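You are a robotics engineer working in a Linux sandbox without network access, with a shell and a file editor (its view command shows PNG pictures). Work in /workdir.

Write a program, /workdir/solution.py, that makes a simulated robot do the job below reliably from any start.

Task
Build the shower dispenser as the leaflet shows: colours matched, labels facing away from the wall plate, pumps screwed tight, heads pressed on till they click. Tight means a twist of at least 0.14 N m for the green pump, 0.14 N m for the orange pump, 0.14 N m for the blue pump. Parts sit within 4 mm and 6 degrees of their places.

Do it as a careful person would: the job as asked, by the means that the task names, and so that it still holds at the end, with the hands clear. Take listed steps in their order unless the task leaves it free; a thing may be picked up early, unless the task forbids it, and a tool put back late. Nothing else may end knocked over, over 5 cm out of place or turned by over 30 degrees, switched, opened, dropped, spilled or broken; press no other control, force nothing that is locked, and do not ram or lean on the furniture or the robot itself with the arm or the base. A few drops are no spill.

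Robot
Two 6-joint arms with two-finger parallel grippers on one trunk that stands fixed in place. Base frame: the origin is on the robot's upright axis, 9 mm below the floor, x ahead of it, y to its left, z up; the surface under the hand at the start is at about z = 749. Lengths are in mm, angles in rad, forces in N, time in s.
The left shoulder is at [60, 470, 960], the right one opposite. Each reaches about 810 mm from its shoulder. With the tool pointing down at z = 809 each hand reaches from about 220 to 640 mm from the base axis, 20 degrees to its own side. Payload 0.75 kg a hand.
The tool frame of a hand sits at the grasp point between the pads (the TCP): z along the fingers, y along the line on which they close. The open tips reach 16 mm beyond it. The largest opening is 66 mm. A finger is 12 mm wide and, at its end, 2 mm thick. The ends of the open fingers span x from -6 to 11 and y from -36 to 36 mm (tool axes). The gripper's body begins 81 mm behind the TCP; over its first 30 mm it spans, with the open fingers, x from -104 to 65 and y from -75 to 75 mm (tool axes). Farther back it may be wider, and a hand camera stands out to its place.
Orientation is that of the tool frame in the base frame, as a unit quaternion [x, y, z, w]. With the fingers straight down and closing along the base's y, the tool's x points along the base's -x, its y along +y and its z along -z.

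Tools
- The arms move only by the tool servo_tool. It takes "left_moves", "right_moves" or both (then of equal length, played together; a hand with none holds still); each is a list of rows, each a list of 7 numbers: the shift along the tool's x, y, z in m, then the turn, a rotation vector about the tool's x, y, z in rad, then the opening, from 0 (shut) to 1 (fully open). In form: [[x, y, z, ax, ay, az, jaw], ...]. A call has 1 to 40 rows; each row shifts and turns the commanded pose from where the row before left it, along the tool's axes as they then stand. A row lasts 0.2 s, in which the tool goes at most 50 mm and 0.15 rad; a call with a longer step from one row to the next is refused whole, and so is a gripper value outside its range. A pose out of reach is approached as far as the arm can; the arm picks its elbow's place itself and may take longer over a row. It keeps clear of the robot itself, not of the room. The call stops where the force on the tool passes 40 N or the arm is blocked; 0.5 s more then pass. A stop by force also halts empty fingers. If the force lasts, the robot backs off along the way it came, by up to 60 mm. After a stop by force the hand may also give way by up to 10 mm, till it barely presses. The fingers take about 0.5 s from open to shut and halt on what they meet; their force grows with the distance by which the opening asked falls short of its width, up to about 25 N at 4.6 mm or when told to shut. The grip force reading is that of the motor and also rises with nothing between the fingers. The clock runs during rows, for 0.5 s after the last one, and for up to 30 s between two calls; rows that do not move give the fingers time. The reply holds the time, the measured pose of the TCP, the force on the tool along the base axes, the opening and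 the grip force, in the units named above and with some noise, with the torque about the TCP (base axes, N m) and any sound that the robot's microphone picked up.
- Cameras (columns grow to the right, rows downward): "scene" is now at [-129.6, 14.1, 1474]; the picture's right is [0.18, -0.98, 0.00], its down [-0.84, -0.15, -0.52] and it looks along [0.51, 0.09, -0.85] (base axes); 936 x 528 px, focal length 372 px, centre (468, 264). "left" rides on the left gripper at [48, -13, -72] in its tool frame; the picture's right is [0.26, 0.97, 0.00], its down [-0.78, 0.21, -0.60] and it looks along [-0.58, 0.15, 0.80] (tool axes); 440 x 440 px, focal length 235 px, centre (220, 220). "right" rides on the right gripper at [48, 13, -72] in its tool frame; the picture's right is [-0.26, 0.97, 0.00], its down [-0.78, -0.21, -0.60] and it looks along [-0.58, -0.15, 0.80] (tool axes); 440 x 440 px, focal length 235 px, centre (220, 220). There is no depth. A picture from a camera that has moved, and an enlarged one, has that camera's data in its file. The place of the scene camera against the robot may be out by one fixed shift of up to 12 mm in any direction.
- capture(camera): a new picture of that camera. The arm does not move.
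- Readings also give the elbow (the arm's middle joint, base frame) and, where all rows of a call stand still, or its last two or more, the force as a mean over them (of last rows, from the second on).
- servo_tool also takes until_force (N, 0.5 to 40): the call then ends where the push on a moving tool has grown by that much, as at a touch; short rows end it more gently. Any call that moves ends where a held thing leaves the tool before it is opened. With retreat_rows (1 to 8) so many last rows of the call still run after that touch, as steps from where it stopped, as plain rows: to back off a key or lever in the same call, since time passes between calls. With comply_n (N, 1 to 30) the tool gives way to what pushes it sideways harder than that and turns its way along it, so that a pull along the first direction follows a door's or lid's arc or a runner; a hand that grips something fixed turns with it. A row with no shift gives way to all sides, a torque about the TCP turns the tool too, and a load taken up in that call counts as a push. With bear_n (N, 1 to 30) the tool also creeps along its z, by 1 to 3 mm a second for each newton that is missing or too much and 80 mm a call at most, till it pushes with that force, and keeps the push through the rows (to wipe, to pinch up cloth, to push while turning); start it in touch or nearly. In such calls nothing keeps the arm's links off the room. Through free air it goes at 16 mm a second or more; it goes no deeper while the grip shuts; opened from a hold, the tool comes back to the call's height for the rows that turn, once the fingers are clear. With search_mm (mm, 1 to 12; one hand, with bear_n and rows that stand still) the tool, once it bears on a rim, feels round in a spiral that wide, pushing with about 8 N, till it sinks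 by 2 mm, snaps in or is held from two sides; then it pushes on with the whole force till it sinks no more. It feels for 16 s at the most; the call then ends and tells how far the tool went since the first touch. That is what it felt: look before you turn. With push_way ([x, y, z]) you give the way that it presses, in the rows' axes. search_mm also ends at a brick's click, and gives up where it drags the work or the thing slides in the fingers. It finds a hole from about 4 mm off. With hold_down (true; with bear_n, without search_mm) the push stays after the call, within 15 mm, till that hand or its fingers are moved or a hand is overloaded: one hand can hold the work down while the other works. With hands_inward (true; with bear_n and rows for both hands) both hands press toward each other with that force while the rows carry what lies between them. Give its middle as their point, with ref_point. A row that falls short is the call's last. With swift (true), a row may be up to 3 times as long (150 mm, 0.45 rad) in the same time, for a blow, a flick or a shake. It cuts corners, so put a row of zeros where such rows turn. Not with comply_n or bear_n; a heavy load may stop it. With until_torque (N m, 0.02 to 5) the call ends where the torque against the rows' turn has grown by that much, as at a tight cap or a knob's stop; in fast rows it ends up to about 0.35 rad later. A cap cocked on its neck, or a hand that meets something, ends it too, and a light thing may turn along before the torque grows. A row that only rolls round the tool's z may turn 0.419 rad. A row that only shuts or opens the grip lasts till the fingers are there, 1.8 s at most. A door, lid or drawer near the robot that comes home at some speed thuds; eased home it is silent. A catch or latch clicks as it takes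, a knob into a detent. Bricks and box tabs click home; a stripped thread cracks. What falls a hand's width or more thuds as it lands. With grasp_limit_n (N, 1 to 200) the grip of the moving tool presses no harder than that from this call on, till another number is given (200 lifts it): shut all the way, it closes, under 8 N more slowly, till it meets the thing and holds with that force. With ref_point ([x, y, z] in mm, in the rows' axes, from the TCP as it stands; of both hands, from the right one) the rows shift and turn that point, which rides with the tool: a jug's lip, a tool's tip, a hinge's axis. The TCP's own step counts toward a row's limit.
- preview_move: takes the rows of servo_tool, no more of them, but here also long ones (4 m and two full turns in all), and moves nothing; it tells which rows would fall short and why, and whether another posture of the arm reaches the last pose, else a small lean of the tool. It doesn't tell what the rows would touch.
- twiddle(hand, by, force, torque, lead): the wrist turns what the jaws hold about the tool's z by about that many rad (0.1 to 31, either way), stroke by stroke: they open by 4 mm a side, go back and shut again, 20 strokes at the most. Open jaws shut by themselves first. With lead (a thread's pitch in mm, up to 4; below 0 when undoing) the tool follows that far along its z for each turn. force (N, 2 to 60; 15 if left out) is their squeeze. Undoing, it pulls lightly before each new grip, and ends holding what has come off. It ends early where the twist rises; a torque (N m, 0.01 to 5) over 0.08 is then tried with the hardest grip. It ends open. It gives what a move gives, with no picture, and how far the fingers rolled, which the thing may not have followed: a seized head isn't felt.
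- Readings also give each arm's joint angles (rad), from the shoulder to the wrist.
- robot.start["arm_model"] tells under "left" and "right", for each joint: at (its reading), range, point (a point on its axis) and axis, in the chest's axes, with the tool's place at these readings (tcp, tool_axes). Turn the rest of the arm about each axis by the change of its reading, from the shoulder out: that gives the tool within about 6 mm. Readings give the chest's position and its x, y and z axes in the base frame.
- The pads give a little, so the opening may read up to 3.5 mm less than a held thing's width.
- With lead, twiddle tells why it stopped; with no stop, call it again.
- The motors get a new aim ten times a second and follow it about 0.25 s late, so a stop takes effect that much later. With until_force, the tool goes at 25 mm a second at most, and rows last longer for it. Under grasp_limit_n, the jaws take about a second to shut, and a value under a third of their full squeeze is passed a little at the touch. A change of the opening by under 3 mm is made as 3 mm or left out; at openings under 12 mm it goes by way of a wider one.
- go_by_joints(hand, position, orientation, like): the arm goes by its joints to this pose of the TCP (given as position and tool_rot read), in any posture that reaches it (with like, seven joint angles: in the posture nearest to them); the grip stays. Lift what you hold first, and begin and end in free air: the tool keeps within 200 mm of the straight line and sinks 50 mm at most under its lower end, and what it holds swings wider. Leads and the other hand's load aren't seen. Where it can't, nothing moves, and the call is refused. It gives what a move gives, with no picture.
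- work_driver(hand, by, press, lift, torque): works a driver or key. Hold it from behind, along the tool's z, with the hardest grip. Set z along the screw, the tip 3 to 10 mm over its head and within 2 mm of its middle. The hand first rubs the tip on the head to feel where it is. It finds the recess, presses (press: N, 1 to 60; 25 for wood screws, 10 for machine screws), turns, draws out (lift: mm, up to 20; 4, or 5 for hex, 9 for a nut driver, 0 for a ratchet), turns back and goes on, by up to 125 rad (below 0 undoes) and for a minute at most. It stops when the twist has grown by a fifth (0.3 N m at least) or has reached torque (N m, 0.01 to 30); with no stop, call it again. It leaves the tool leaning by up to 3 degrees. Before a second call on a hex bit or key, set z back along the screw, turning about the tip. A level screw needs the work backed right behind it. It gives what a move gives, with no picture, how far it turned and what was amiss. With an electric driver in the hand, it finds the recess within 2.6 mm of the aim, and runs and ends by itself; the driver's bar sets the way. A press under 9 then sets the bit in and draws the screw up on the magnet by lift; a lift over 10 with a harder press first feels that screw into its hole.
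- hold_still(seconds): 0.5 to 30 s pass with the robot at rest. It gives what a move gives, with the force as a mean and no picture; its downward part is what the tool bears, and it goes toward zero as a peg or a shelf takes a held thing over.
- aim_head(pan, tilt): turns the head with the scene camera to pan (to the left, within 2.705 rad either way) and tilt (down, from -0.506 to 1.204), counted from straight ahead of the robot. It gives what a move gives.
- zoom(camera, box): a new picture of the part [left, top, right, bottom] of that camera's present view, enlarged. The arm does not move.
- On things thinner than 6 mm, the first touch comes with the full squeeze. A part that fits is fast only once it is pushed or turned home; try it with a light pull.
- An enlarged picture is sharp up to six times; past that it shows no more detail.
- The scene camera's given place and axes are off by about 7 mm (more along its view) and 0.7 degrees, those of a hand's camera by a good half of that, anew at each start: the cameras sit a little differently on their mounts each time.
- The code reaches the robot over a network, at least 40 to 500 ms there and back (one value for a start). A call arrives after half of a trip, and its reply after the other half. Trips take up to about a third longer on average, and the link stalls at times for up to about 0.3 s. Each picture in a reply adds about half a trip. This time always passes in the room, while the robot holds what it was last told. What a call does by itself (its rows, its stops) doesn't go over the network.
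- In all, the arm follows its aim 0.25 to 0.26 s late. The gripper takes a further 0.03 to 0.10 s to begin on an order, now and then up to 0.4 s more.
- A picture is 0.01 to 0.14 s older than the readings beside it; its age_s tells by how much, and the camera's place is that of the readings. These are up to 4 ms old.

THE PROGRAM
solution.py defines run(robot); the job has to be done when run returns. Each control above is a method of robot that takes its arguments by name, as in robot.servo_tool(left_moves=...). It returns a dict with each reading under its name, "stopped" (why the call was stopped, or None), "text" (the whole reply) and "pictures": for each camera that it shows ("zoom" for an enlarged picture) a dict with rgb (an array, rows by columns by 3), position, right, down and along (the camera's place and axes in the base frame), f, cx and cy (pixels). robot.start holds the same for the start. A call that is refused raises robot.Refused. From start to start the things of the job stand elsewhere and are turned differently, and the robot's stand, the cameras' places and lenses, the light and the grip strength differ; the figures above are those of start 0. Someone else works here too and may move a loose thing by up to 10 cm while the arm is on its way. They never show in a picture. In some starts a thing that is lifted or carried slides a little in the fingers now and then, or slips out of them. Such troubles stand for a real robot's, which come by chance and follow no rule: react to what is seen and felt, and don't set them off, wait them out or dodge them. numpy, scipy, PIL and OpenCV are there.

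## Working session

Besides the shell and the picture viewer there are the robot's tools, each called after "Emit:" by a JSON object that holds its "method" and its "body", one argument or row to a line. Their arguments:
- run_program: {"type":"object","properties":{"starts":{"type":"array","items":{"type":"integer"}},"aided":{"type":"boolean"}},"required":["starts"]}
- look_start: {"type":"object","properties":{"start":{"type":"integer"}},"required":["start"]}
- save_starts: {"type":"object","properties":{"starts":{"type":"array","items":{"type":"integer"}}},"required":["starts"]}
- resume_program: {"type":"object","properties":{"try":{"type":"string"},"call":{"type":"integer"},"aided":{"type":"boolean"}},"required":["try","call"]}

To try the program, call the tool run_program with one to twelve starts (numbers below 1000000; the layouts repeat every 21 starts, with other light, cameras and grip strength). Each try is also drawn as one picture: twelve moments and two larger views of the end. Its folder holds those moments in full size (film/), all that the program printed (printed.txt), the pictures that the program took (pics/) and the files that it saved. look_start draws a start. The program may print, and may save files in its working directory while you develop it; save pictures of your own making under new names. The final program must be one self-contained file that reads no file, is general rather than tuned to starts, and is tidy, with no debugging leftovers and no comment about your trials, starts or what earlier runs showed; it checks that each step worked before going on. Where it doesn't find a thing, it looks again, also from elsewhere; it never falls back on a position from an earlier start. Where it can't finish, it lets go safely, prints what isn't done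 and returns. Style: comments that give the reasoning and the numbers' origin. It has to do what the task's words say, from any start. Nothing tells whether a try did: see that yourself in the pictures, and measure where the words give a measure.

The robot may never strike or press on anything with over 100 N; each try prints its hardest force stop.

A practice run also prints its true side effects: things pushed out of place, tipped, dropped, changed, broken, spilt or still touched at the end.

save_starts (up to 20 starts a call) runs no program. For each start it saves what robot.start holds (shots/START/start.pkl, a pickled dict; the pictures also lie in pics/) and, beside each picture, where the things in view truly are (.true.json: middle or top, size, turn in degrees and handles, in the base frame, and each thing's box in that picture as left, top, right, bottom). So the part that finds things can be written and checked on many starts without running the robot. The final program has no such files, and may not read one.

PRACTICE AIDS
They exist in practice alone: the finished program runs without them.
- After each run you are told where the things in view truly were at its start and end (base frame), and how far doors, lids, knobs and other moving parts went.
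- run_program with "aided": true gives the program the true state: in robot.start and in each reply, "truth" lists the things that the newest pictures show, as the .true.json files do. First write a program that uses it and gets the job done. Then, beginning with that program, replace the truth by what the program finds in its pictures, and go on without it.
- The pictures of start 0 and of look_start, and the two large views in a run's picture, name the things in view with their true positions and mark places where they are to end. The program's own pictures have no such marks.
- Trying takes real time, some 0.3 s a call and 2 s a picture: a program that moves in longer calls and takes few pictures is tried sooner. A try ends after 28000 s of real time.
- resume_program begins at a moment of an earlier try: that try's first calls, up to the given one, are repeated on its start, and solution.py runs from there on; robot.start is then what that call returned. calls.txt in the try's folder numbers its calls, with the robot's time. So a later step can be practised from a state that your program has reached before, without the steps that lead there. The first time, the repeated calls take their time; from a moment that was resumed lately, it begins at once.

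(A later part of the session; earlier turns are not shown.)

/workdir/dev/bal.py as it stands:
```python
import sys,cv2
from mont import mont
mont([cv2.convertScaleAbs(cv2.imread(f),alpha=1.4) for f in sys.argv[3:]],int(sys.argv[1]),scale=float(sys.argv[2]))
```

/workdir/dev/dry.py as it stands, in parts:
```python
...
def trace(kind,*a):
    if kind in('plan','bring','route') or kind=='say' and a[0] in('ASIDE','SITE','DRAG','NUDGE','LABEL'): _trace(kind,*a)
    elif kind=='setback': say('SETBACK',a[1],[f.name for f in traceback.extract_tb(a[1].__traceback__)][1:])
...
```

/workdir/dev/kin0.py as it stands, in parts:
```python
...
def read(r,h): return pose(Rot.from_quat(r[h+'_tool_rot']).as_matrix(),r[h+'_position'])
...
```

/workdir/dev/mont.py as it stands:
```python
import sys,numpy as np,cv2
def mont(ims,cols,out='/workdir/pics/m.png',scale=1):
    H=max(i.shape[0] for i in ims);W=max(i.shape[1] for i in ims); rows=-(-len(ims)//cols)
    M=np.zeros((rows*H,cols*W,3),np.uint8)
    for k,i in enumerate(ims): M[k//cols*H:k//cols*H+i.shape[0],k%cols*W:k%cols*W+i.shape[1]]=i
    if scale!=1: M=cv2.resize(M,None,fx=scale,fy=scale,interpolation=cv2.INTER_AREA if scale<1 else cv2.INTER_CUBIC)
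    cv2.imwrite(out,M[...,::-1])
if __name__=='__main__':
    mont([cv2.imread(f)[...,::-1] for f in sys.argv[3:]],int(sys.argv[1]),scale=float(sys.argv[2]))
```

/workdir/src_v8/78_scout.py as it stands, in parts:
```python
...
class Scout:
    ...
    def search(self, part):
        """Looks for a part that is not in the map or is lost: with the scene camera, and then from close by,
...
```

View /workdir/pics/m.png

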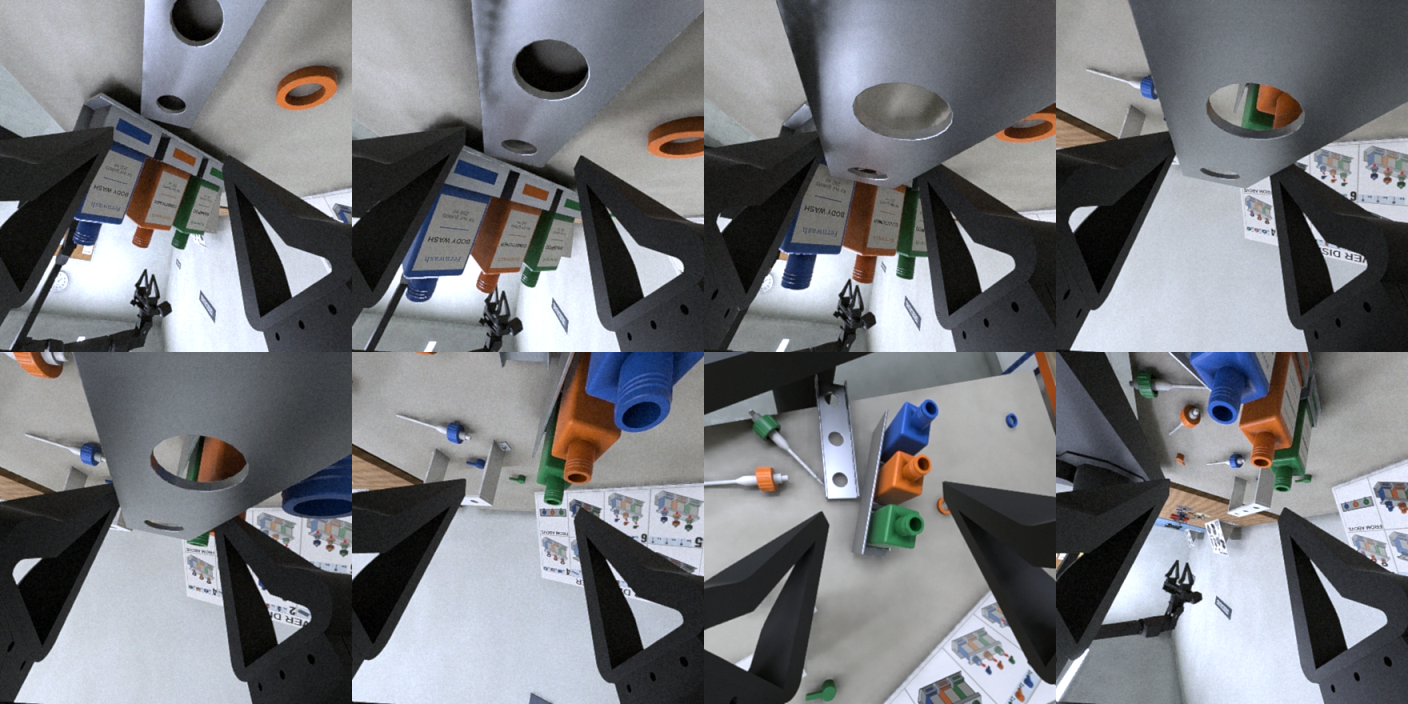

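```bash
cd /workdir && cat > dev/ahead.py <<'E'
import re,glob,sys
for f in sorted(glob.glob('runs/05[56]_*/trace.txt')+glob.glob('runs/06*/trace.txt')):
    L=open(f).read().split('\n'); act=None
    for l in L:
        m=re.search(r'bring (.*) GOAL',l)
        if m: act=m.group(1); n=0; continue
        if 'DOWN' in l or 'SETBACK' in l or 'STAGE' in l: act=None
        if act and act!='bracket' and ' look ' in l:
            n+=1
            if n>2: continue
            d={}
            for k,v in re.findall(r'(\w+):([\d.]+)',l): d[k]=float(v)
            st=['br','gbo','obo','bbo']+(['pl'] if 'bottle' not in act and act!='plate' else [])
            if 'bottle' in act: st=['br']+['gbo','obo','bbo'][:'gob'.index(act[0])]
            if not any(d.get(k,0)>0.4 for k in st): print(f[5:16],act,n,l[:130])
E
python3 dev/ahead.py; grep -n "def follow" -A42 src/60_sight.py
```

```text
055_start40 blue bottle 1 216   403   look l bbo:0.79 bbo:0.80 oco:0.82 in hand [-0.7  0.2  0.5  0.1  0.2 -0. ]
055_start40 blue bottle 2 218   405   look l bbo:0.69 bbo:0.73 oco:0.83 in hand [-0.7  0.2  0.3  0.  -0.1 -0. ]
055_start40 plate 1 287   504   look l obo:0.14 obo:0.22 pl:1.02 gpu:0.64 opu:0.80 oco:0.84 LOST ['obo'] in hand [ 0.  -0.   0.2 -0.5  0.1 -0.2]
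055_start40 plate 2 289   506   look l gbo:0.00 gbo:0.01 obo:0.35 obo:0.36 pl:0.95 gpu:0.67 opu:0.75 oco:0.84 LOST ['gbo'] in hand [ 0.   0.   0.2 -0.
055_start40 green pump 1 420   686   look r gpu:0.48 gpu:0.39 in hand [-0.6 -0.1  0.4 -0.2  0.1  0.4]
055_start40 green pump 2 422   688   look r gpu:0.41 gpu:0.37 in hand [-0.6 -0.1  0.4 -0.2  0.1  0.4]
055_start46 plate 1 207   405   look r pl:0.86 gco:0.85 in hand [-0.  -0.   0.2  0.5  0.1  0.4]
055_start46 green pump 1 324   622   look r gpu:0.84 in hand [-0.7  0.1 -1.  -0.1  5.4  0.5]
055_start46 green pump 2 326   624   look r gpu:0.82 in hand [-0.7  0.1 -0.9 -0.1  5.5  0.6]
055_start46 blue pump 1 392   727   look r gpu:0.79 opu:0.77 bpu:0.74!12 bpu:0.77 gco:0.73 in hand [-1.4 -0.2  0.2 -0.3  3.8  0.7]
055_start47 green bottle 1  71   130   look l gbo:0.80 in hand [ 0.1  0.3  0.3 -0.   0.2  0.3]
055_start47 green bottle 2  73   132   look l gbo:0.79 gbo:0.80 in hand [0.2 0.3 0.3 0.1 0.1 0.4]
055_start47 plate 1 183   327   look r pl:0.85 in hand [-0.1  0.7  1.1  0.1  0.6 -0.2]
055_start47 plate 2 185   328   look r pl:0.84 in hand [ 0.   0.7  1.   0.1  0.4 -0.3]
055_start47 orange head 2 723  1221   look l gpu:0.73 gco:0.65 ghe:0.85 ohe:1.01 opu:0.83 in hand [-0.7  0.2  0.3  0.6 -0.6  1.1]
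055_start49 blue bottle 1  52   143   look r bbo:0.86 in hand [-0.4 -0.8 -0.2 -0.5 -0.8  0.5]
055_start49 blue bottle 2  60   166   look r bbo:1.01 opu:0.66 in hand [-0.4 -0.8 -0.2 -0.6 -0.7  0.4]
055_start49 green bottle 1 103   256   look r gbo:0.80 bhe:0.80 in hand [ 0.1 -0.5  1.  -0.3  0.1 -0.2]
055_start49 green bottle 2 112   278   look r gbo:0.93 gpu:0.80 opu:0.70 bpu:0.84 ghe:0.84 ohe:0.80 in hand [ 0.2 -0.4  1.4 -0.3  0.1 -0.3]
055_start49 green bottle 1 198   428   look l gbo:0.68!13 gbo:0.66 obo:0.87 pl:0.55 bco:0.86 in hand [-5.3 -0.2 -2.4  0.1  3.3  0.4]
055_start49 green bottle 2 200   430   look l gbo:0.88 obo:0.87 pl:0.55 bco:0.82 in hand [-5.4 -0.1 -2.3  0.2  3.3  0.4]
055_start49 plate 1 285   558   look l pl:0.79 pl:0.75 gco:0.86 in hand [-1.9  0.3 -0.8 -0.2 -0.8 -1.1]
055_start49 green pump 1 427   763   look r gpu:0.65 gpu:0.64 in hand [-0.6 -0.1  0.2  0.2 -1.7 -0.4]
055_start49 green pump 2 429   765   look r gpu:0.71 gpu:0.69 in hand [-0.6 -0.1  0.4  0.1 -0.9 -0.3]
055_start49 blue pump 1 502   872   look l opu:0.79 bpu:0.81 in hand [-0.3  0.  -0.2 -0.1  0.2  0.4]
055_start49 blue pump 2 504   874   look l opu:0.76 bpu:0.80 in hand [-0.4  0.1 -0.2 -0.   0.1  0.4]
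055_start49 green head 2 728  1362   look l ghe:1.00 gpu:0.82 in hand [-0.8  0.2  0.5  0.5  0.2  1. ]
055_start50 green bottle 1 124   236   look r gbo:0.89 gpu:0.64 opu:0.67 ghe:0.81 in hand [ 2.2 -0.1  3.6 -0.3  0.4  0.3]
055_start50 green bottle 2 126   238   look r gbo:0.89 gpu:0.68 opu:0.56 ghe:0.82 in hand [ 2.1 -0.1  3.5 -0.3  0.6  0.5]
055_start50 blue bottle 1 184   324   look l bbo:0.82 opu:0.56 in hand [ 1.   0.2  0.9 -0.3 -0.  -0.2]
055_start50 blue bottle 2 186   326   look l bbo:0.79 bbo:0.80 opu:0.55 in hand [ 0.9  0.2  0.9 -0.2  0.2 -0.1]
055_start50 plate 1 214   375   look r obo:0.29 obo:0.28 pl:0.85 in hand [-0.9  0.   1.   0.2  0.3 -0. ]
055_start50 orange pump 1 389   649   look r opu:0.69 opu:0.68 in hand [-0.3 -0.5  0.1 -0.   0.9  0.6]
055_start50 orange pump 2 391   650   look r opu:0.71 opu:0.70 in hand [-0.2 -0.3  0.   0.   1.   0.4]
055_start50 blue pump 1 437   730   look r bpu:0.77 bpu:0.78 in hand [ 0.2  0.2 -0.9  0.  -4.2 -0.1]
055_start50 blue pump 2 439   731   look r opu:0.74 bpu:0.76 bpu:0.77 in hand [ 0.4  0.2 -1.   0.  -4.2 -0.1]
055_start52 plate 1 303   594   look r pl:0.87 in hand [-1.4 -0.1 -1.7  0.1 -0.7  0. ]
055_start52 green collar 1 381   776   look r obo:0.00 obo:0.00 pl:0.09 pl:0.10 gco:0.93 gbo:0.00 gbo:0.00 LOST ['obo', 'pl', 'gbo'] in hand [ 0.4 -0.2  0.2 
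055_start52 orange pump 1 520  1011   look r opu:0.73 opu:0.76 in hand [-0.1 -0.4 -0.2 -1.   0.5  0.5]
055_start52 orange pump 2 522  1013   look r opu:0.80 opu:0.79 in hand [-0.  -0.2 -0.4 -0.9  1.2  0.5]
055_start52 blue head 1 870  1746   look r bhe:1.01 in hand [ 0.1  0.  -0.3 -0.1 -0.7 -0.3]
055_start54 plate 1 215   355   look r pl:0.79 pl:0.78 in hand [-1.8  0.6  0.3  0.6 -0.1 -0.2]
055_start54 blue head 2 861  1442   look l bhe:0.90 bpu:0.75 bpu:0.76 in hand [-1.   0.1  2.3  0.2 -0.7  0.2]
055_start57 green bottle 1  69   164   look r gbo:0.90 ohe:0.80 bhe:0.81 in hand [-0.5 -0.1  0.1  0.  -0.1 -0. ]
055_start57 plate 1 242   448   look l obo:0.18 obo:0.21 pl:1.01 gco:0.84 LOST ['obo'] in hand [ 0.3  0.1  0.6 -0.   0.1 -0.4]
055_start57 plate 2 244   450   look l obo:0.32 obo:0.32 pl:0.95 gco:0.84 in hand [ 0.3  0.1  0.5 -0.   0.1 -0.4]
055_start57 green pump 1 363   628   look r gpu:0.65 gpu:0.64 in hand [-0.1 -0.2  0.1  0.1  1.8  0.2]
055_start57 green pump 2 365   630   look r gpu:0.63 gpu:0.63 in hand [-0.1 -0.1  0.1  0.1  2.   0.2]
055_start57 orange pump 1 397   675   look r gpu:0.81 opu:0.73 opu:0.72 gco:0.77 in hand [ 0.7 -0.1  1.2  0.3 -0.2 -0.1]
055_start57 orange pump 2 399   677   look r gpu:0.82 opu:0.72 opu:0.73 gco:0.80 in hand [ 0.7 -0.1  1.2  0.3 -0.1 -0.1]
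056_start51 plate 1 183   342   look l pl:1.00 ghe:0.81 in hand [-0.1  0.3 -1.4  0.2  0.4 -0.2]
056_start51 plate 2 185   344   look l obo:0.37 obo:0.11 pl:0.97 gco:0.73 ghe:0.79 in hand [-0.2  0.2 -1.2  0.1  0.4 -0.2]
056_start51 orange pump 1 332   597   look r opu:0.69 opu:0.69 in hand [ 2.1  0.3  0.2 -0.2  4.3  0.9]
056_start51 orange pump 2 334   599   look r opu:0.70 opu:0.67 in hand [ 1.7  0.2  0.1 -0.1  1.5  0.7]
056_start56 orange bottle 1 230   429   look r obo:0.94 ghe:0.84 in hand [-1.3  0.3 -0.3 -0.8 -0.2 -1.4]
056_start56 orange bottle 2 232   431   look r obo:0.96 ghe:0.85 in hand [-1.3  0.2 -0.3 -0.7 -0.2 -1.3]
056_start56 orange pump 1 461   789   look r gpu:0.83 opu:0.72 opu:0.74 gco:0.81 bhe:0.84 in hand [-0.3 -0.2  0.5 -0.5  0.4  0.3]
056_start58 green pump 1 466   955   look r bbo:0.28 bbo:0.23 gpu:0.60 gpu:0.60 in hand [ 2.1 -0.2 -1.3 -0.1  0.  -0.1]
056_start59 green bottle 1 115   275   look r gbo:0.65 gbo:0.64 gpu:0.62 bpu:0.82 in hand [-1.   0.1 -3.2  0.2  1.1 -0. ]
056_start59 plate 1 243   534   look r obo:0.36 obo:0.36 pl:0.89 opu:0.85 bpu:0.83 ghe:0.85 bhe:0.84 in hand [ 0.7  0.3 -0.5 -0.3 -0.1 -0.5]
056_start59 green pump 1 394   838   look r gpu:0.55 gpu:0.54 in hand [ 0.4 -0.   0.9  0.2  0.7 -0. ]
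056_start59 blue pump 1 501  1030   look r bpu:0.81 in hand [-1.   0.8 -0.8  0.9 -3.6 -1. ]
056_start59 blue pump 2 503  1032   look r bpu:0.82 in hand [-1.   0.9 -0.9  0.9 -4.  -1.1]
056_start61 green bottle 1 134   259   look r gbo:0.98 gco:0.77 oco:0.83 in hand [-0.2 -0.1  0.3 -0.3 -0.1 -0.4]
056_start61 blue bottle 1 216   390   look l bbo:0.82 oco:0.82 in hand [-2.7 -0.2  1.2 -0.3 -0.2  1.8]
056_start61 blue bottle 2 218   392   look l bbo:0.80 oco:0.82 in hand [-2.7 -0.2  1.1 -0.4 -0.3  1.7]
056_start61 plate 1 285   492   look l pl:0.77 pl:0.79 oco:0.84 in hand [-1.6  0.4 -1.  -0.2 -1.1 -0.8]
056_start61 green pump 1 423   692   look r gpu:0.49 gpu:0.40 in hand [ 0.1  0.1  0.5  0.1  0.7 -0.1]
056_start61 green pump 2 425   694   look r gpu:0.41 gpu:0.38 in hand [ 0.1  0.1  0.5  0.1  0.7 -0.1]
056_start61 orange head 1 929  1600   look l obo:0.08!33 obo:0.07 bbo:0.00 bbo:0.07 br:0.05 br:0.08 pl:0.09!28 pl:0.18 gpu:0.30!15 gpu:0.31 bpu:0.48!48 bpu:
056_start63 blue bottle 1 170   329   look l bbo:1.02 in hand [-2.  -0.  -0.3 -0.8  0.8 -0.5]
056_start63 blue bottle 2 172   331   look l bbo:1.00 in hand [-2.  -0.  -0.4 -1.2  0.9 -0.6]
056_start63 plate 1 198   369   look l pl:0.90 gco:0.82 in hand [ 0.   0.4 -0.2  0.2  0.2  0.1]
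056_start63 plate 2 200   371   look l obo:0.30 obo:0.09 pl:0.87 in hand [ 0.1  0.3 -0.1  0.1  0.1  0.1]
056_start63 orange pump 1 361   626   look r opu:0.61 opu:0.62 in hand [-0.6  0.9 -0.9 -0.3  0.4 -0. ]
056_start63 orange pump 2 363   628   look r opu:0.63 opu:0.64 in hand [-0.6  0.9 -0.9 -0.3  0.7  0.1]
056_start64 plate 1 197   327   look l pl:0.62 pl:0.65 oco:0.74 in hand [-0.6  0.   1.2 -0.2 -0.3 -0. ]
056_start64 plate 2 199   329   look l pl:0.63 pl:0.68 oco:0.80 in hand [-0.3 -0.3  1.  -0.1 -1.1  0.6]
056_start64 blue pump 1 435   676   look r bpu:0.35 bpu:0.35 in hand [ 0.3  0.8 -0.7 -0.1 -0.3 -1. ]
056_start64 blue pump 2 437   678   look r bpu:0.31 bpu:0.35 in hand [ 0.3  0.8 -0.7 -0.1 -0.3 -1. ]
056_start65 blue bottle 2  76   204   look r bbo:0.80 bpu:0.80 in hand [ 2.1  0.5  4.5  0.6  0.4 -0.2]
056_start65 orange pump 1 490  1006   look r opu:0.58 opu:0.69 in hand [ 3.6  0.4 -2.6  0.   4.4  0.8]
056_start65 orange pump 2 492  1009   look r opu:0.68 opu:0.62 in hand [ 3.9  0.4 -3.1 -0.1  4.6  1. ]
056_start65 orange pump 1 535  1119   look r opu:0.72 opu:0.70 in hand [ 0.8  0.4 -2.2 -0.5  2.9  1.1]
056_start65 orange pump 2 537  1121   look r opu:0.66 opu:0.66 in hand [ 1.   0.2 -2.4 -0.7  2.8  1.6]
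056_start66 blue bottle 1 155   305   look l bbo:0.93 in hand [ 0.7 -0.3  1.6 -0.6  0.  -0. ]
056_start66 blue bottle 2 157   306   look l bbo:0.92 in hand [ 0.7 -0.3  1.6 -0.6  0.  -0. ]
061_start60 plate 1 183   392   look l pl:1.01 bco:0.73 in hand [ 0.7 -0.2  0.  -0.   0.8  0.3]
061_start60 plate 2 185   394   look l pl:0.97 bco:0.76 in hand [ 0.7 -0.2 -0.1 -0.1  0.8  0.3]
061_start63 blue bottle 1 176   345   look l bbo:0.92 br:0.62 br:0.28 in hand [ 0.  -0.2  0.5  0.2  0.1 -0. ]
061_start63 blue bottle 2 178   348   look l bbo:0.93 br:0.64 br:0.25!16 in hand [-0.  -0.1  0.6  0.2  0.1 -0. ]
061_start63 plate 1 205   392   look l pl:0.92 in hand [ 0.2  0.3  0.3 -0.2  0.5  0.1]
061_start63 plate 2 207   394   look l obo:0.29 obo:0.09 pl:0.92 bhe:0.84 in hand [ 0.2  0.2  0.3 -0.2  0.5  0.1]
061_start63 blue head 2 836  1538   look r opu:0.75 bhe:0.62 bhe:0.62 bpu:0.74 bpu:0.77 in hand [ 0.4 -0.4  0.3 -2.8  1.7 -3.2]
061_start67 blue bottle 1 185   339   look r bbo:0.94 gco:0.82 bhe:0.81 in hand [-2.4  0.1  0.6  0.9 -0.7 -0.8]
061_start67 blue bottle 2 187   341   look r bbo:0.96 gco:0.83 in hand [-2.4  0.1  0.6  0.9 -0.8 -0.9]
061_start67 plate 2 216   379   look r obo:0.33 obo:0.40 pl:0.71 pl:0.70 gco:0.83 oco:0.77 bhe:0.71 in hand [ 0.7 -0.1  0.6  0.2  0.1 -0.2]
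061_start68 green bottle 1  78   137   look l gbo:0.88 pl:0.67 gco:0.85 in hand [-2.7  0.   1.3 -0.1 -0.4  0.2]
061_start68 green bottle 2  80   138   look l gbo:0.87 pl:0.65 gco:0.82 in hand [-2.8  0.   1.3 -0.1 -0.3  0.1]
061_start68 plate 1 203   318   look l pl:1.01 opu:0.60 bco:0.64 ohe:0.85 in hand [ 0.6  0.1  0.5 -0.3 -0.1  0. ]
061_start68 plate 2 205   320   look l pl:0.92 opu:0.57 bco:0.75 ohe:0.81 in hand [ 0.6  0.1  0.4 -0.3 -0.2  0.1]
061_start68 green head 1 637  1058   look r opu:0.75 gpu:0.84 in hand [ 0.2 -0.  -0.4  0.2 -0.4  0.5]
061_start68 green head 2 640  1062   look r gpu:0.78 gpu:0.78 in hand [ 0.2 -0.  -0.4  0.2 -0.4  0.5]
061_start68 blue head 1 729  1186   look r opu:0.78 ohe:0.84 bpu:0.79 bpu:0.79 in hand [-1.9 -0.5 -0.2  0.1 -0.1 -0.1]
061_start68 blue head 2 732  1190   look r opu:0.79 ohe:0.85 bpu:0.80 bpu:0.81 in hand [-1.9 -0.5 -0.1  0.1 -0.2 -0.1]
061_start69 plate 1 238   405   look l pl:1.05 in hand [-1.   0.   0.1  0.2  0.2 -0. ]
061_start70 blue bottle 1  58   177   look r bbo:0.89 in hand [-0.1 -0.6  0.1 -0.4 -0.6  0.3]
061_start70 blue bottle 2  66   202   look r bbo:1.01 opu:0.74 in hand [-0.2 -0.7  0.9 -0.4 -0.6  0. ]
061_start70 green bottle 1 130   376   look r gbo:0.91 in hand [-0.7 -0.3  1.3 -0.3  2.4 -0.2]
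061_start70 green bottle 1 227   586   look r gbo:0.93 obo:0.84 pl:0.56 in hand [-3.1 -0.5 -1.5  0.8  1.9  0.2]
061_start70 green bottle 2 229   588   look r gbo:0.92 obo:0.87 pl:0.59 in hand [-3.1 -0.4 -1.5  0.3  2.1  0.1]
061_start70 plate 1 324   769   look l pl:0.94 gco:0.85 in hand [-0.2  0.3 -0.4 -0.   0.1 -0.2]
061_start70 plate 2 326   771   look l obo:0.40 obo:0.40 pl:0.96 gco:0.84 bhe:0.85 in hand [-0.2  0.3 -0.6 -0.1  0.2 -0.2]
061_start70 green head 2 715  1649   look l opu:0.57 oco:0.40 oco:0.43 gpu:0.79 gpu:0.79 in hand [-1.   0.2 -0.2  0.5 -0.4  1.1]
061_start71 green bottle 1 195   345   look r gbo:0.98 bbo:0.81 pl:0.46 in hand [ 0.8  0.1  0.1 -0.1  0.2  0. ]
061_start71 green bottle 2 197   346   look r gbo:0.96 bbo:0.75 pl:0.40 pl:0.46 in hand [ 0.9  0.1  0.1 -0.1  0.2  0. ]
061_start71 blue bottle 1 277   452   look r bbo:0.75 bbo:0.61 opu:0.64 in hand [-1.4 -0.2  2.3  0.3  0.7 -0. ]
061_start71 blue bottle 2 279   453   look r bbo:0.66 bbo:0.70 opu:0.67 in hand [-1.7 -0.3  2.4  0.4  1.1  0.2]
061_start71 plate 1 308   497   look r pl:0.97 in hand [-0.8 -0.1 -0.9  0.5  1.   0.2]
061_start71 plate 2 310   498   look r bbo:0.13 bbo:0.13 pl:0.89 LOST ['bbo'] in hand [-0.8  0.  -1.   0.4  1.1  0.3]
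061_start72 plate 1 183   287   look l pl:0.99 ghe:0.84 in hand [-0.1  0.2 -0.4 -0.1  0.2  0.1]
061_start72 plate 2 185   289   look l obo:0.38 obo:0.40 pl:0.97 opu:0.71 ghe:0.84 in hand [-0.1  0.1 -0.4 -0.1  0.2  0.1]
061_start72 blue head 2 706  1200   look l bhe:0.99 bpu:0.82 in hand [-0.1  0.2 -0.2 -0.  -0.8 -0.5]
061_start73 plate 1 275   475   look r pl:0.95 in hand [-0.2  0.2 -0.3  0.4  0.1 -0.1]
061_start74 plate 1 208   342   look r pl:0.89 bco:0.80 in hand [-0.1  0.9 -1.9  0.2  0.2 -0.2]
061_start74 plate 2 210   344   look r pl:0.90 bco:0.81 in hand [ 0.2  1.  -2.1  0.2  0.2 -0.2]
062_start76 orange bottle 1 186   362   look r obo:1.00 gco:0.84 in hand [-2.6 -0.   0.6 -0.1 -0.  -0.5]
062_start76 orange bottle 2 188   364   look r obo:1.01 gco:0.84 oco:0.75 in hand [-2.7 -0.   0.5 -0.2  0.  -0.5]
062_start76 blue bottle 1 238   458   look r bbo:0.99 opu:0.81 gco:0.77 in hand [-1.   0.1  0.6 -0.4  0.2 -0.7]
062_start76 blue bottle 2 240   460   look r bbo:1.00 opu:0.77 gco:0.64 in hand [-1.   0.1  0.5 -0.4  0.2 -0.7]
062_start77 green bottle 1 204   381   look r gbo:1.02 pl:0.50 in hand [-1.4 -0.2  0.3  0.4 -0.8 -0.1]
062_start77 green bottle 2 206   382   look r gbo:0.94 pl:0.55 gco:0.72!44 gco:0.87 in hand [-1.4 -0.2  0.3  0.3 -0.8 -0.1]
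062_start77 blue bottle 1 283   514   look r bbo:0.79 bbo:0.80 in hand [-1.   0.2  1.  -0.2 -0.2 -0.2]
062_start77 blue bottle 2 285   515   look r bbo:0.72 bbo:0.73 in hand [-0.9  0.2  0.9 -0.1 -0.2 -0.2]
062_start77 plate 1 315   556   look r pl:0.95 bhe:0.69 in hand [-0.1  0.1  0.3  0.7  0.1  0. ]
062_start77 plate 2 317   558   look r bbo:0.24 bbo:0.24 pl:0.89 bhe:0.50 LOST ['bbo'] in hand [-0.1  0.1  0.3  0.8  0.2 -0. ]
062_start78 green bottle 1  74   167   look r gbo:0.79 gbo:0.80 ohe:0.80 bhe:0.82 in hand [ 0.3  0.2  2.5  0.3 -0.  -0.1]
062_start78 plate 1 240   437   look l pl:0.94 gco:0.85 in hand [-0.3  0.2 -0.2  0.  -0.1 -0.3]
062_start78 plate 2 242   438   look l obo:0.27 obo:0.16 pl:0.91 gco:0.82 LOST ['obo'] in hand [-0.5  0.2 -0.3 -0.   0.2  0. ]
062_start79 green bottle 1 122   253   look r gbo:0.91 gpu:0.80 in hand [-0.6  0.4  2.3 -0.1 -0.3  0.3]
062_start79 green bottle 2 124   254   look r gbo:0.94 in hand [-0.6  0.4  2.3 -0.2 -0.2  0.2]
062_start79 orange bottle 1 175   342   look r obo:0.91 gpu:0.67 bpu:0.70 ghe:0.79 ohe:0.87 in hand [-2.8  0.5  0.3  0.   0.6 -1. ]
062_start79 orange bottle 2 177   344   look r obo:0.93 gpu:0.64 bpu:0.66 ghe:0.76 ohe:0.87 in hand [-2.7  0.6  0.4 -0.2  0.9 -1. ]
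062_start79 blue bottle 1 224   424   look r bbo:0.37 bbo:0.63 gpu:0.72 bpu:0.74 ghe:0.76 ohe:0.86 in hand [-6.9  0.1 -6.6 -0.7  6.9 -0.1]
062_start79 blue bottle 2 226   426   look r bbo:0.72 bbo:0.71 gpu:0.69 bpu:0.69 ghe:0.83 in hand [-6.7  0.2 -6.7 -0.7  6.8 -0.1]
062_start81 plate 1 193   328   look l pl:0.97 oco:0.78 bco:0.78 in hand [ 1.7  0.   0.2  0.4  0.9 -0.2]
062_start81 plate 2 195   329   look l pl:0.97 oco:0.73 bco:0.79 in hand [ 1.8  0.   0.1  0.2  0.6 -0.1]
062_start81 green pump 1 1211  1703   look l gpu:0.91 in hand [-0.6 -0.2  0.1 -0.   0.2  0.2]
062_start81 orange pump 2 1320  1852   look l br:0.28 opu:0.52 opu:0.53 gco:0.67 oco:0.83 in hand [-0.7 -0.1 -1.7  0.3  0.2  0.4]
062_start82 plate 1 258   525   look l obo:0.00 pl:0.61 pl:0.59 bpu:0.79 LOST ['obo'] in hand [-2.2  0.2  1.   0.3 -0.4  0.4]
062_start82 plate 2 260   527   look l obo:0.00 pl:0.44 pl:0.41 opu:0.79 bpu:0.60 LOST ['obo'] in hand [-2.4  0.6 -1.3  0.2 -2.6 -0.3]
062_start82 plate 1 430   960   look r pl:0.32!24 pl:0.46 opu:0.54 oco:0.83 in hand [-1.5 -0.5 -1.7 -0.2  4.9 -0.2]
062_start82 plate 2 432   962   look r pl:0.48 pl:0.49 opu:0.61 oco:0.83 in hand [-2.3 -0.9 -2.7 -0.1  9.   1.1]
062_start82 plate 1 479  1060   look r pl:0.85 opu:0.84 oco:0.81 in hand [-0.4  0.1  1.2 -0.2 -0.1 -0.6]
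062_start82 plate 2 481  1062   look r bbo:0.12 bbo:0.06 pl:0.90 opu:0.78 oco:0.81!13 LOST ['bbo'] in hand [-0.4  0.1  1.2 -0.2 -0.1 -0.6]
062_start82 plate 1 680  1434   look l gbo:0.04!18 gbo:0.32!22 obo:0.02 obo:0.00 bbo:0.01!15 bbo:0.02 pl:0.71 pl:0.70 gpu:0.80 opu:0.78 bpu:0.72 oco:0
062_start82 plate 1 761  1598   look r obo:0.26 obo:0.21 pl:0.74 pl:0.75 LOST ['obo'] in hand [ 0.9 -0.2 -1.8  0.6  0.3  0.1]
062_start82 plate 2 763  1601   look r pl:0.78 pl:0.78 oco:0.71 in hand [ 0.7 -0.2 -1.6  0.7  0.3  0.2]
062_start84 blue bottle 1 176   334   look l bbo:1.00 in hand [ 0.2 -0.1  0.7 -0.5 -0.1  0.6]
062_start84 blue bottle 2 178   336   look l bbo:0.98 in hand [ 0.2 -0.1  0.7 -0.5 -0.1  0.6]
062_start84 plate 1 208   376   look l pl:1.00 gco:0.83 in hand [ 0.3 -0.1 -0.1 -0.2  0.3 -0.1]
062_start84 plate 2 210   378   look l obo:0.24 obo:0.26 pl:0.96 gco:0.83 LOST ['obo'] in hand [ 0.4 -0.1 -0.1 -0.2  0.3 -0.1]
062_start85 plate 1 216   396   look l gbo:0.01 gbo:0.00 pl:1.00 opu:0.72 LOST ['gbo'] in hand [ 0.1  0.1 -0.3  0.   0.2 -0.2]
062_start85 plate 2 218   398   look l obo:0.27 obo:0.28 pl:0.98 in hand [ 0.1  0.1 -0.2  0.   0.2 -0.2]
062_start86 blue bottle 2  81   193   look r bbo:0.84 bpu:0.75 in hand [-0.9  0.2  0.8 -0.  -0.  -0. ]
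062_start86 blue head 1 833  1529   look r pl:0.46!37 pl:0.39 gpu:0.60!12 gco:0.78 bhe:0.97 in hand [-0.1  0.3 -0.6 -0.7  2.9 -0.1]
062_start87 plate 1 217   406   look l pl:1.03 opu:0.62 gco:0.84 in hand [ 0.6 -0.2 -0.6 -0.2  0.3  0.2]
062_start87 plate 2 219   408   look l obo:0.30 obo:0.32 pl:1.00 gco:0.86 ghe:0.80 in hand [ 0.5 -0.2 -0.7 -0.2  0.4  0.2]
062_start87 orange head 2 732  1422   look l bpu:0.80 ohe:1.02 opu:0.85 in hand [-0.3  0.2  0.   1.1 -0.7  1.3]
173:    def follow(self, camera, picture, part, stirs=(STILL, MOVED)):
174-        """Fits a part near its place in the map, and takes a good fit in. Returns True if it is there,
175-        False if it clearly is not, and None if the picture cannot tell.
176-
177-        stirs are ever wider doubts about how far it has moved; the map takes over the first that explains it.
178-        """
179-        guess, rows = relative(part, camera)
180-        if part.kind == "rack":
181-            return True
182-        if picture.focal < 0.55 * np.linalg.norm(carry(guess, part.anchor)):  # pixels a mm
183-            return None
184-        others, doubt, best, missing = self._others(camera.pose, part), self.kalman.doubt(rows), None, True
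185-        for sigma in stirs:
186-            root = part.stirred(part.footing.pivot, sigma)
187-            fit = Fit(picture, part.shape, guess, doubt + root @ root.T, others)
188-            if part.in_hand:
189-                fit.quality *= 1.25  # from so close, glints and the fingers' reflections spoil a fifth of the outline
190-            trace("follow", camera, picture, part, fit)
191-            quality = fit.quality * (fit.surprise < 22)  # chance leaves 1 in 1000 above 22
192-            missing &= quality < 0.27 if fit.seen > 40 else sigma is not stirs[0]
193-            expected = sigma is stirs[0] and np.linalg.norm(fit.twist[:3]) < 8
194-            needed = FAIR_FIT if expected else max(GOOD_FIT, best[0].quality + 0.08 if best else 0)
195-            if fit.seen > 40 and quality > needed:
196-                best = fit, sigma, root @ root.T
197-            if fit.seen <= 40 or (best and (sigma is STILL or fit.quality > 0.8)):
198-                break
199-        if best is None:
200-            return False if missing else None
201-        fit, sigma, stir = best
202-        share = max((0.17, 0.45, 1), key=lambda share: fit.evidence(doubt + share ** 2 * stir))
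203-        self.kalman.loosen(part.footing, share * sigma)
204-        self.kalman.update(rows, fit.info, fit.pull)
205-        return True
206-
207-    def _patches(self, camera, picture, part):
208-        """Boxes round the patches of the part's material, over the table, that no known thing explains."""
209-        mask = cv2.morphologyEx((picture.label == part.material).astype(np.uint8), cv2.MORPH_OPEN,
210-                                np.ones((3, 3), np.uint8))[::2, ::2].copy()
211-        v, u = np.nonzero(mask)
212-        rays = picture.rays(2.0 * np.c_[u, v])
213-        inside = np.maximum(*(self.inside_rim(self.on_plane(camera, rays, h)) for h in (0, part.anchor[2]))) > -40
214-        mask[v[~inside], u[~inside]] = 0
215-        v, u, rays = v[inside], u[inside], rays[inside]
```

```bash
cd /workdir && awk '$1>=405 && $1<=520' runs/062_start81/trace.txt | cut -c1-170 | grep -E "FEED|STIR|plan|bring|gripped|STAGE" | head -40; echo; grep -E "FEED green pump|plan green pump|bring green pump" runs/062_start81/trace.txt | awk '$1>520' | cut -c1-130 | awk '/FEED/{n++; if(n%4) next} {print}' | tail -50
```

```text
410   620  gripped green pump 31.8 of 34 force 24.8
412   621  bring green pump relay [350.  -55.  758.3] -60
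420   637  plan green pump left w 34 at [341.6 -47.3 766.1] tilt 23 q [ 1.1  0.9  1.3 -0.1  0.6  0.1] cost 0.8
423   649  plan green pump left w 34 at [341.4 -46.9 766.1] tilt 23 q [ 1.1  0.8  1.3 -0.1  0.6  0.1] cost 0.4
429   656  gripped green pump 32.9 of 34 force 24.9
431   657  bring green pump GOAL [369.6 297.  883.3] 60
441   671   FEED green pump [-0.1  1.2 -5.3] 0.6 depth 5.2 -112.0 elbow 1.77
449   680   FEED green pump [-0.3  0.7 -5.7] 0.4 depth 5.6 -21 elbow 1.89
454   684   FEED green pump [ 0.3 -1.2 -0.6] 1.5 depth 0.3 0 elbow 1.91
456   687   STIR green pump [ 1.  -1.1 -1.3] 2.9 depth 0.7 0 elbow 1.90
458   691   STIR green pump [-0.9 -0.6 -1.4] 3.3 depth 0.7 0 elbow 1.91
464   697   FEED green pump [-0.1 -1.  -0.4] 1.6 depth 0.1 0 elbow 1.90
466   700   STIR green pump [-0.2 -0.7 -0.5] 2.9 depth -0.1 0 elbow 1.90
468   704   STIR green pump [-0.4 -0.2 -0.5] 3.4 depth -0.2 0 elbow 1.90
476   712   FEED green pump [0.6 0.1 0.2] 1.3 depth -0.4 0 elbow 1.89
478   715   STIR green pump [ 0.3 -0.9 -0.5] 2.6 depth -0.1 0 elbow 1.89
480   719   STIR green pump [-0.6 -0.5 -0.5] 2.6 depth -0.1 0 elbow 1.89
486   724   FEED green pump [ 0.8  0.2 -0.3] 1.4 depth -0.0 0 elbow 1.90
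488   728   STIR green pump [ 0.2 -0.2 -0.4] 1.8 depth -0.0 0 elbow 1.90
490   732   STIR green pump [-0.1  0.1 -0.2] 2.2 depth -0.2 0 elbow 1.90
495   736   FEED green pump [-0.8  0.3 -0.3] 1.8 depth -0.1 0 elbow 1.89
497   740   STIR green pump [ 0.3  0.  -0.2] 1.7 depth -0.2 0 elbow 1.89
499   744   STIR green pump [-0.7 -0.  -0.2] 1.9 depth -0.2 0 elbow 1.89
504   748   FEED green pump [ 1.8 -1.   0.3] 0.6 depth -0.4 0 elbow 1.88
506   752   STIR green pump [ 2.5 -1.3  0. ] 1.0 depth -0.3 0 elbow 1.87
508   756   STIR green pump [ 0.5 -0.6 -0.2] 2.4 depth -0.3 0 elbow 1.88
513   760   FEED green pump [-1.1  2.2  0.1] 1.8 depth -0.5 0 elbow 1.89
515   764   STIR green pump [-0.8  1.8  0.1] 1.8 depth -0.4 0 elbow 1.89
517   768   STIR green pump [-1.2  2.   0. ] 1.9 depth -0.5 0 elbow 1.89
518   771 STAGE setback cpu 87
519   772  bring green pump relay [350.  110.  758.3] 30

534   790  plan green pump left w 34 at [338.9 104.2 766.2] tilt 33 q [ 1.2  0.7  1.6 -0.7  1.   2.1] cost 1.2
536   800  plan green pump left w 34 at [338.8 103.6 766.2] tilt 33 q [ 1.2  0.7  1.6 -0.7  1.   2.1] cost 0.6
545   810  bring green pump GOAL [369.3 296.2 883.9] -120
576   846   FEED green pump [ 0.6  0.3 -0.9] 0.5 depth 0.8 0 elbow 1.94
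616   897   FEED green pump [ 2.7 -0.3 -0.8] 1.1 depth 0.6 0 elbow 1.91
631   921  bring green pump relay [350.  110.  758.5] -150
648   942  plan green pump left w 34 at [339.7 102.4 766.2] tilt 33 q [ 1.2  0.7  1.6 -0.7  1.   2.1] cost 1.2
650   952  plan green pump left w 34 at [339.8 102.1 766.2] tilt 33 q [ 1.2  0.7  1.6 -0.7  1.   2.1] cost 0.7
658   960  bring green pump GOAL [369.6 295.2 884. ] 60
678   983   FEED green pump [ 1.1 -1.2 -0.9] 2.3 depth 0.5 0 elbow 1.95
721  1037   FEED green pump [ 1.7 -1.4 -1.2] 4.0 depth 0.3 0 elbow 1.98
747  1074  bring green pump relay [590.  385.  758.5] -60
762  1093  plan green pump left w 34 at [588.  394.8 766.5] tilt 23 q [ 0.   0.7  1.5  0.5  0.8 -1.3] cost 0.7
764  1102  plan green pump left w 34 at [587.7 395.  766.5] tilt 23 q [ 0.   0.7  1.5  0.5  0.8 -1.3] cost 0.4
772  1110  bring green pump GOAL [368.9 294.3 884.6] -120
784  1126   FEED green pump [-1.1  0.9 -6.4] 0.5 depth 6.3 -21 elbow 1.91
818  1167   FEED green pump [ 2.2  0.7 -1.4] 1.5 depth 1.1 0 elbow 1.90
853  1217  bring green pump relay [350.  110.  758.7] -150
868  1235  plan green pump left w 34 at [337.9 104.7 766.1] tilt 43 q [ 1.2  0.8  1.6 -0.9  1.1  2.3] cost 1.6
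870  1244  plan green pump left w 34 at [337.6 104.3 766.1] tilt 43 q [ 1.2  0.8  1.6 -0.9  1.1  2.3] cost 1.0
881  1257  bring green pump GOAL [369.1 294.2 884.5] -120
891  1270   FEED green pump [-0.6  0.4 -4.5] 0.4 depth 4.4 -112.0 elbow 1.76
921  1304   FEED green pump [ 1.3 -1.9 -0.6] 0.7 depth 0.5 0 elbow 1.94
960  1352   FEED green pump [ 0.1 -0.2 -1.2] 1.2 depth 1.0 0 elbow 1.96
966  1363  bring green pump relay [390.  110.  758.6] -150
981  1382  plan green pump left w 34 at [378.1 102.6 766.1] tilt 43 q [ 1.2  0.8  1.5 -0.9  1.1  2.2] cost 1.5
983  1392  plan green pump left w 34 at [378.6 102.3 766. ] tilt 43 q [ 1.2  0.8  1.5 -0.9  1.1  2.2] cost 0.9
991  1400  bring green pump GOAL [367.6 294.  884.4] 60
1021  1435   FEED green pump [ 1.9 -0.6 -1.3] 3.2 depth 0.6 0 elbow 1.92
1060  1485   FEED green pump [ 3.1 -1.9 -1. ] 0.9 depth 0.8 0 elbow 1.91
1076  1509  bring green pump relay [390.   55.  758.5] -120
1091  1530  plan green pump left w 34 at [394.8  62.3 766.2] tilt 13 q [ 0.8  0.8  1.3  0.2  1.  -1.4] cost 0.7
1093  1540  plan green pump left w 34 at [394.9  62.5 766.1] tilt 13 q [ 0.8  0.8  1.3  0.2  1.  -1.4] cost 0.2
1101  1548  bring green pump GOAL [366.4 293.4 884.4] 60
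1122  1574   FEED green pump [-0.4 -0.4 -0.8] 0.9 depth 0.6 0 elbow 1.87
1160  1623   FEED green pump [-1.2 -1.2 -1. ] 2.7 depth 0.4 0 elbow 1.93
1184  1659  bring green pump relay [590.  385.  758.4] -60
1199  1678  plan green pump left w 34 at [585.8 397.5 765.3] tilt 54 q [-0.1  0.9  1.5  1.2  1.  -1.9] cost 1.8
1201  1688  plan green pump left w 34 at [585.6 397.6 765.3] tilt 54 q [-0.1  0.9  1.5  1.2  1.  -1.9] cost 1.3
1209  1696  bring green pump GOAL [366.1 291.  884.3] 45
1221  1712   FEED green pump [-0.7  0.7 -7.9] 0.8 depth 7.8 -21 elbow 1.84
1256  1754   FEED green pump [ 1.6 -0.2 -0.6] 1.1 depth 0.4 0 elbow 1.84
```

```bash
cd /workdir && ls dev | tr '\n' ' '; cat dev/r.sh; cat src/55_parts.py; awk '$1>=1209 && $1<=1300' runs/062_start81/trace.txt | cut -c1-130 | grep -E "FEED|STIR|RESULT|DOWN" | tail -8
```

```text
ahead.py ba.pkl ba.py ba2.py bal.py build.py cases.py cov.py cov2.py crop.py dims.json drag.py dry.py e1.py e10.py e11.py e12.py e13.py e2.py e20.py e21.py e22.py e23.py e3.py e4.py e5.py e6.py e7.py e8.py e9.py e_tmp.py g.sh hd.py hook.py hops.py kin0.py lay.py layouts.pkl lib.py many.py mont.py r.sh rad.py reach.py refit.py s.py show.py sub.py t1.py t10.py t11.py t12.py t13.py t14.py t15.py t16.py t2.py t3.py t4.py t5.py t6.py t7.py t8.py t9.py vis0.py #!/bin/bash
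# r.sh run/state first last : experiment that resumes and runs these steps
cat > /workdir/dev/e_tmp.py <<E2

def experiment(robot):
    H = resume(robot, '$1.pkl')
    $4
    for s in H.steps()[$2:$3]: H.persist(*s)
E2
python3 /workdir/dev/build.py /workdir/dev/e_tmp.py

# ---------------------------------------------------------------------------------------------
# The things on the table
# ---------------------------------------------------------------------------------------------

# Standard deviations of a thing's pose about a way of resting, along and about the table's axes.
FLAT = np.array([FREE, FREE, 0.1, 0.001, 0.001, FREE])
PROPPED = np.array([FREE, FREE, 10, 0.2, 0.2, FREE])


def resting(shape, rotation):
    """The shape so turned, with its lowest point on the table."""
    return shift(z=-carry(rotation, shape.skin)[:, 2].min()) @ rotation


class Part(Body):
    """rests lists the ways the part can lie on the table, the usual one first."""

    def __init__(self, kalman, kind, material, shape, rests=(np.eye(4),), anchor=None):
        super().__init__(kalman, np.eye(4), np.zeros(6))
        self.kind, self.material, self.shape = kind, material, shape
        self.name = f"{COLOURS[material]} {kind}" if material in COLOURS else kind
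        self.rests = [resting(shape, rotation) for rotation in rests]
        self.anchor = shape.middle if anchor is None else np.array(anchor)  # the middle of its coloured patch
        self.round = kind in ("collar", "pump")
        self.shows = np.r_[np.ones(5), 0 if self.round else 1]
        self.known, self.movable = False, kind != "rack"  # the rack is bolted down

    def without_spin(self, covariance):
        """No picture shows a round part's turn about its axis, so that turn is kept as it is."""
        return covariance * np.outer(self.shows, self.shows)

    def stirred(self, frame, sigma):
        """A root of the covariance that comes of moving it by sigma along and about a frame's axes."""
        return self.shows[:, None] * adjoint(inverse(self.pose) @ frame) * sigma

    @property
    def in_hand(self):
        return isinstance(self.holder, ArmModel)

    @property
    def footing(self):
        """The lowest part of the stack that it sits on."""
        return self.holder.footing if isinstance(self.holder, Part) else self

    @property
    def pivot(self):
        """The frame about which it moves unseen: the hand that holds it, or the map's axes on its own axis."""
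        return self.holder.pose @ shift(TIP_SIDE, 0, 10) if self.in_hand else shift(*carry(self.pose, self.anchor * (0, 0, 1)))

    @property
    def item(self):
        return self.shape, self.pose

    def surroundings(self, margin):
        """The corners, in the map, of a box round the part."""
        return carry(self.pose, self.shape.corners + margin * CUBE)


def make_parts(kalman):
    """All things, large before small: what is found early explains the patches that it covers."""
    on_side = [turn("y", np.pi / 2) @ turn("z", a) for a in full_circle(4)]
    parts = [Part(kalman, "bottle", c, bottle_shape(c), [np.eye(4), *on_side]) for c in COLOURS]
    parts += [Part(kalman, "rack", WHITE, rack_shape(), anchor=(0, 0, 120)),
              Part(kalman, "bracket", METAL, bracket_shape()),
              Part(kalman, "plate", METAL, plate_shape())]
    # A pump lies on its cap and the end of its tube, which slopes it by 0.13 rad.
    parts += [Part(kalman, "pump", c, pump_shape(c), [turn("y", np.pi / 2 - 0.13)], (0, 0, 10)) for c in COLOURS]
    parts += [Part(kalman, "collar", c, collar_shape(c), [np.eye(4), on_side[0]]) for c in COLOURS]
    # A head that has fallen over lies on its side, rolled by 0.2 rad onto its spout, or on its top.
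    fallen = [turn("y", side * np.pi / 2) @ turn("z", side * 0.2) for side in (-1, 1)] + [turn("y", np.pi)]
    parts += [Part(kalman, "head", c, head_shape(c), [np.eye(4), *fallen]) for c in COLOURS]
    return {(part.kind, part.material): part for part in parts}

1266  1766   FEED green pump [-0.3 -1.3 -0.7] 1.3 depth 0.4 0 elbow 1.85
1268  1770   STIR green pump [-0.6 -1.4 -0.5] 1.3 depth 0.2 0 elbow 1.85
1270  1773   STIR green pump [-0.8 -1.4 -0.6] 1.4 depth 0.3 0 elbow 1.85
1276  1778   FEED green pump [ 2.5 -0.7 -0.1] 1.3 depth -0.2 0 elbow 1.83
1278  1782   STIR green pump [ 2.  -0.9 -0.6] 1.6 depth 0.3 0 elbow 1.83
1280  1786   STIR green pump [-2.4  1.6 -6.4] 0.1 depth 6.3 0 elbow 1.84
1280  1786   DOWN [-2.4  1.6  0.6]
1283  1790   RESULT green pump [ 0.  -0.9 -2.3 -0.4 -0.2  0. ]
```

```bash
cd /workdir && R=runs/062_start81/bal; ls $R | awk -F. '$1>=431 && $1<=470' | tr '\n' ' '; awk '$1>=449 && $1<=464' runs/062_start81/trace.txt | cut -c1-190; python3 dev/bal.py 3 1.0 $R/451.png $R/454.png $R/576.png
```

```text
431.png 433.png 435.png 441.png 443.png 449.png 451.png 454.png 456.png 458.png 460.png 464.png 466.png 468.png 470.png 449   680   look l gpu:0.51 gpu:0.47 in hand [-1.8 -0.2 -1.4  0.1 -0.5  0.6]
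449   680   FEED green pump [-0.3  0.7 -5.7] 0.4 depth 5.6 -21 elbow 1.89
450   681     mv l   [367. 297. 912.] miss [0.1 0.9 1. ] [-3 -2  0  0  3 -4] F [2 0 4] op 32.9
451   681   look l br:0.53 gpu:0.46 gpu:0.47 gco:0.44 in hand [-1.7 -0.2 -1.4  0.2 -0.5  0.7]
452   682     mv l   [366. 297. 904.] miss [ 0.5  0.5 -0.8] [-2  1  1  0 -4 -4] F [3 0 4] op 32.9
453   684     mv l T [366. 295. 901.] miss [ 1.1 -1.3  6.1] [ -2 -13   1  12   6   2] F [ 3  3 13] op 32.9
454   684   look l gpu:0.53 gpu:0.52 in hand [-1.9 -0.2 -1.5  0.1  0.5  0.6]
454   684   FEED green pump [ 0.3 -1.2 -0.6] 1.5 depth 0.3 0 elbow 1.91
455   687     mv l T [367. 294. 900.] miss [ 2.6 -2.8  6.4] [ 0 -6 -8 18 12 -1] F [-6  1 10] op 33.0
456   687   look l gpu:0.54 gpu:0.50 in hand [-2.2 -0.3 -1.6 -0.   2.   0.3]
456   687   STIR green pump [ 1.  -1.1 -1.3] 2.9 depth 0.7 0 elbow 1.90
457   691     mv l T [365. 295. 900.] miss [ 1.8 -3.3  6.6] [ 0 -9 -2 22  9 -4] F [ 2  0 12] op 33.0
458   691   look l gpu:0.44 gpu:0.44 in hand [-2.3 -0.3 -1.6 -0.2  2.4  0. ]
458   691   STIR green pump [-0.9 -0.6 -1.4] 3.3 depth 0.7 0 elbow 1.91
459   693     mv l   [365. 295. 910.] miss [-1.3 -0.8 -1.3] [ 3  4  1 -1  1  3] F [-11   0   2] op 33.0
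460   693   look l br:0.44 gpu:0.50 gpu:0.47 gco:0.49 gbo:0.09!15 LOST ['gbo'] in hand [-2.6 -0.4 -1.2 -0.2  2.1  0.1]
461   694     mv l   [366. 296. 906.] miss [1.2 0.3 2.2] [-2 -6  0  3 -1 -6] F [-2  1  5] op 33.0
462   695     mv l   [365. 296. 904.] miss [-0.   0.5 -0.6] [ 1 -1  0 -5 -3 10] F [-6  0  2] op 33.0
463   697     mv l T [365. 294. 900.] miss [ 0.5 -1.7  6. ] [-1 -9  0 15 12 -6] F [ 4  3 14] op 33.0
464   697   look l gpu:0.43 gpu:0.43 in hand [-2.9 -0.5 -1.  -0.1  3.   0.3]
464   697   FEED green pump [-0.1 -1.  -0.4] 1.6 depth 0.1 0 elbow 1.90
```

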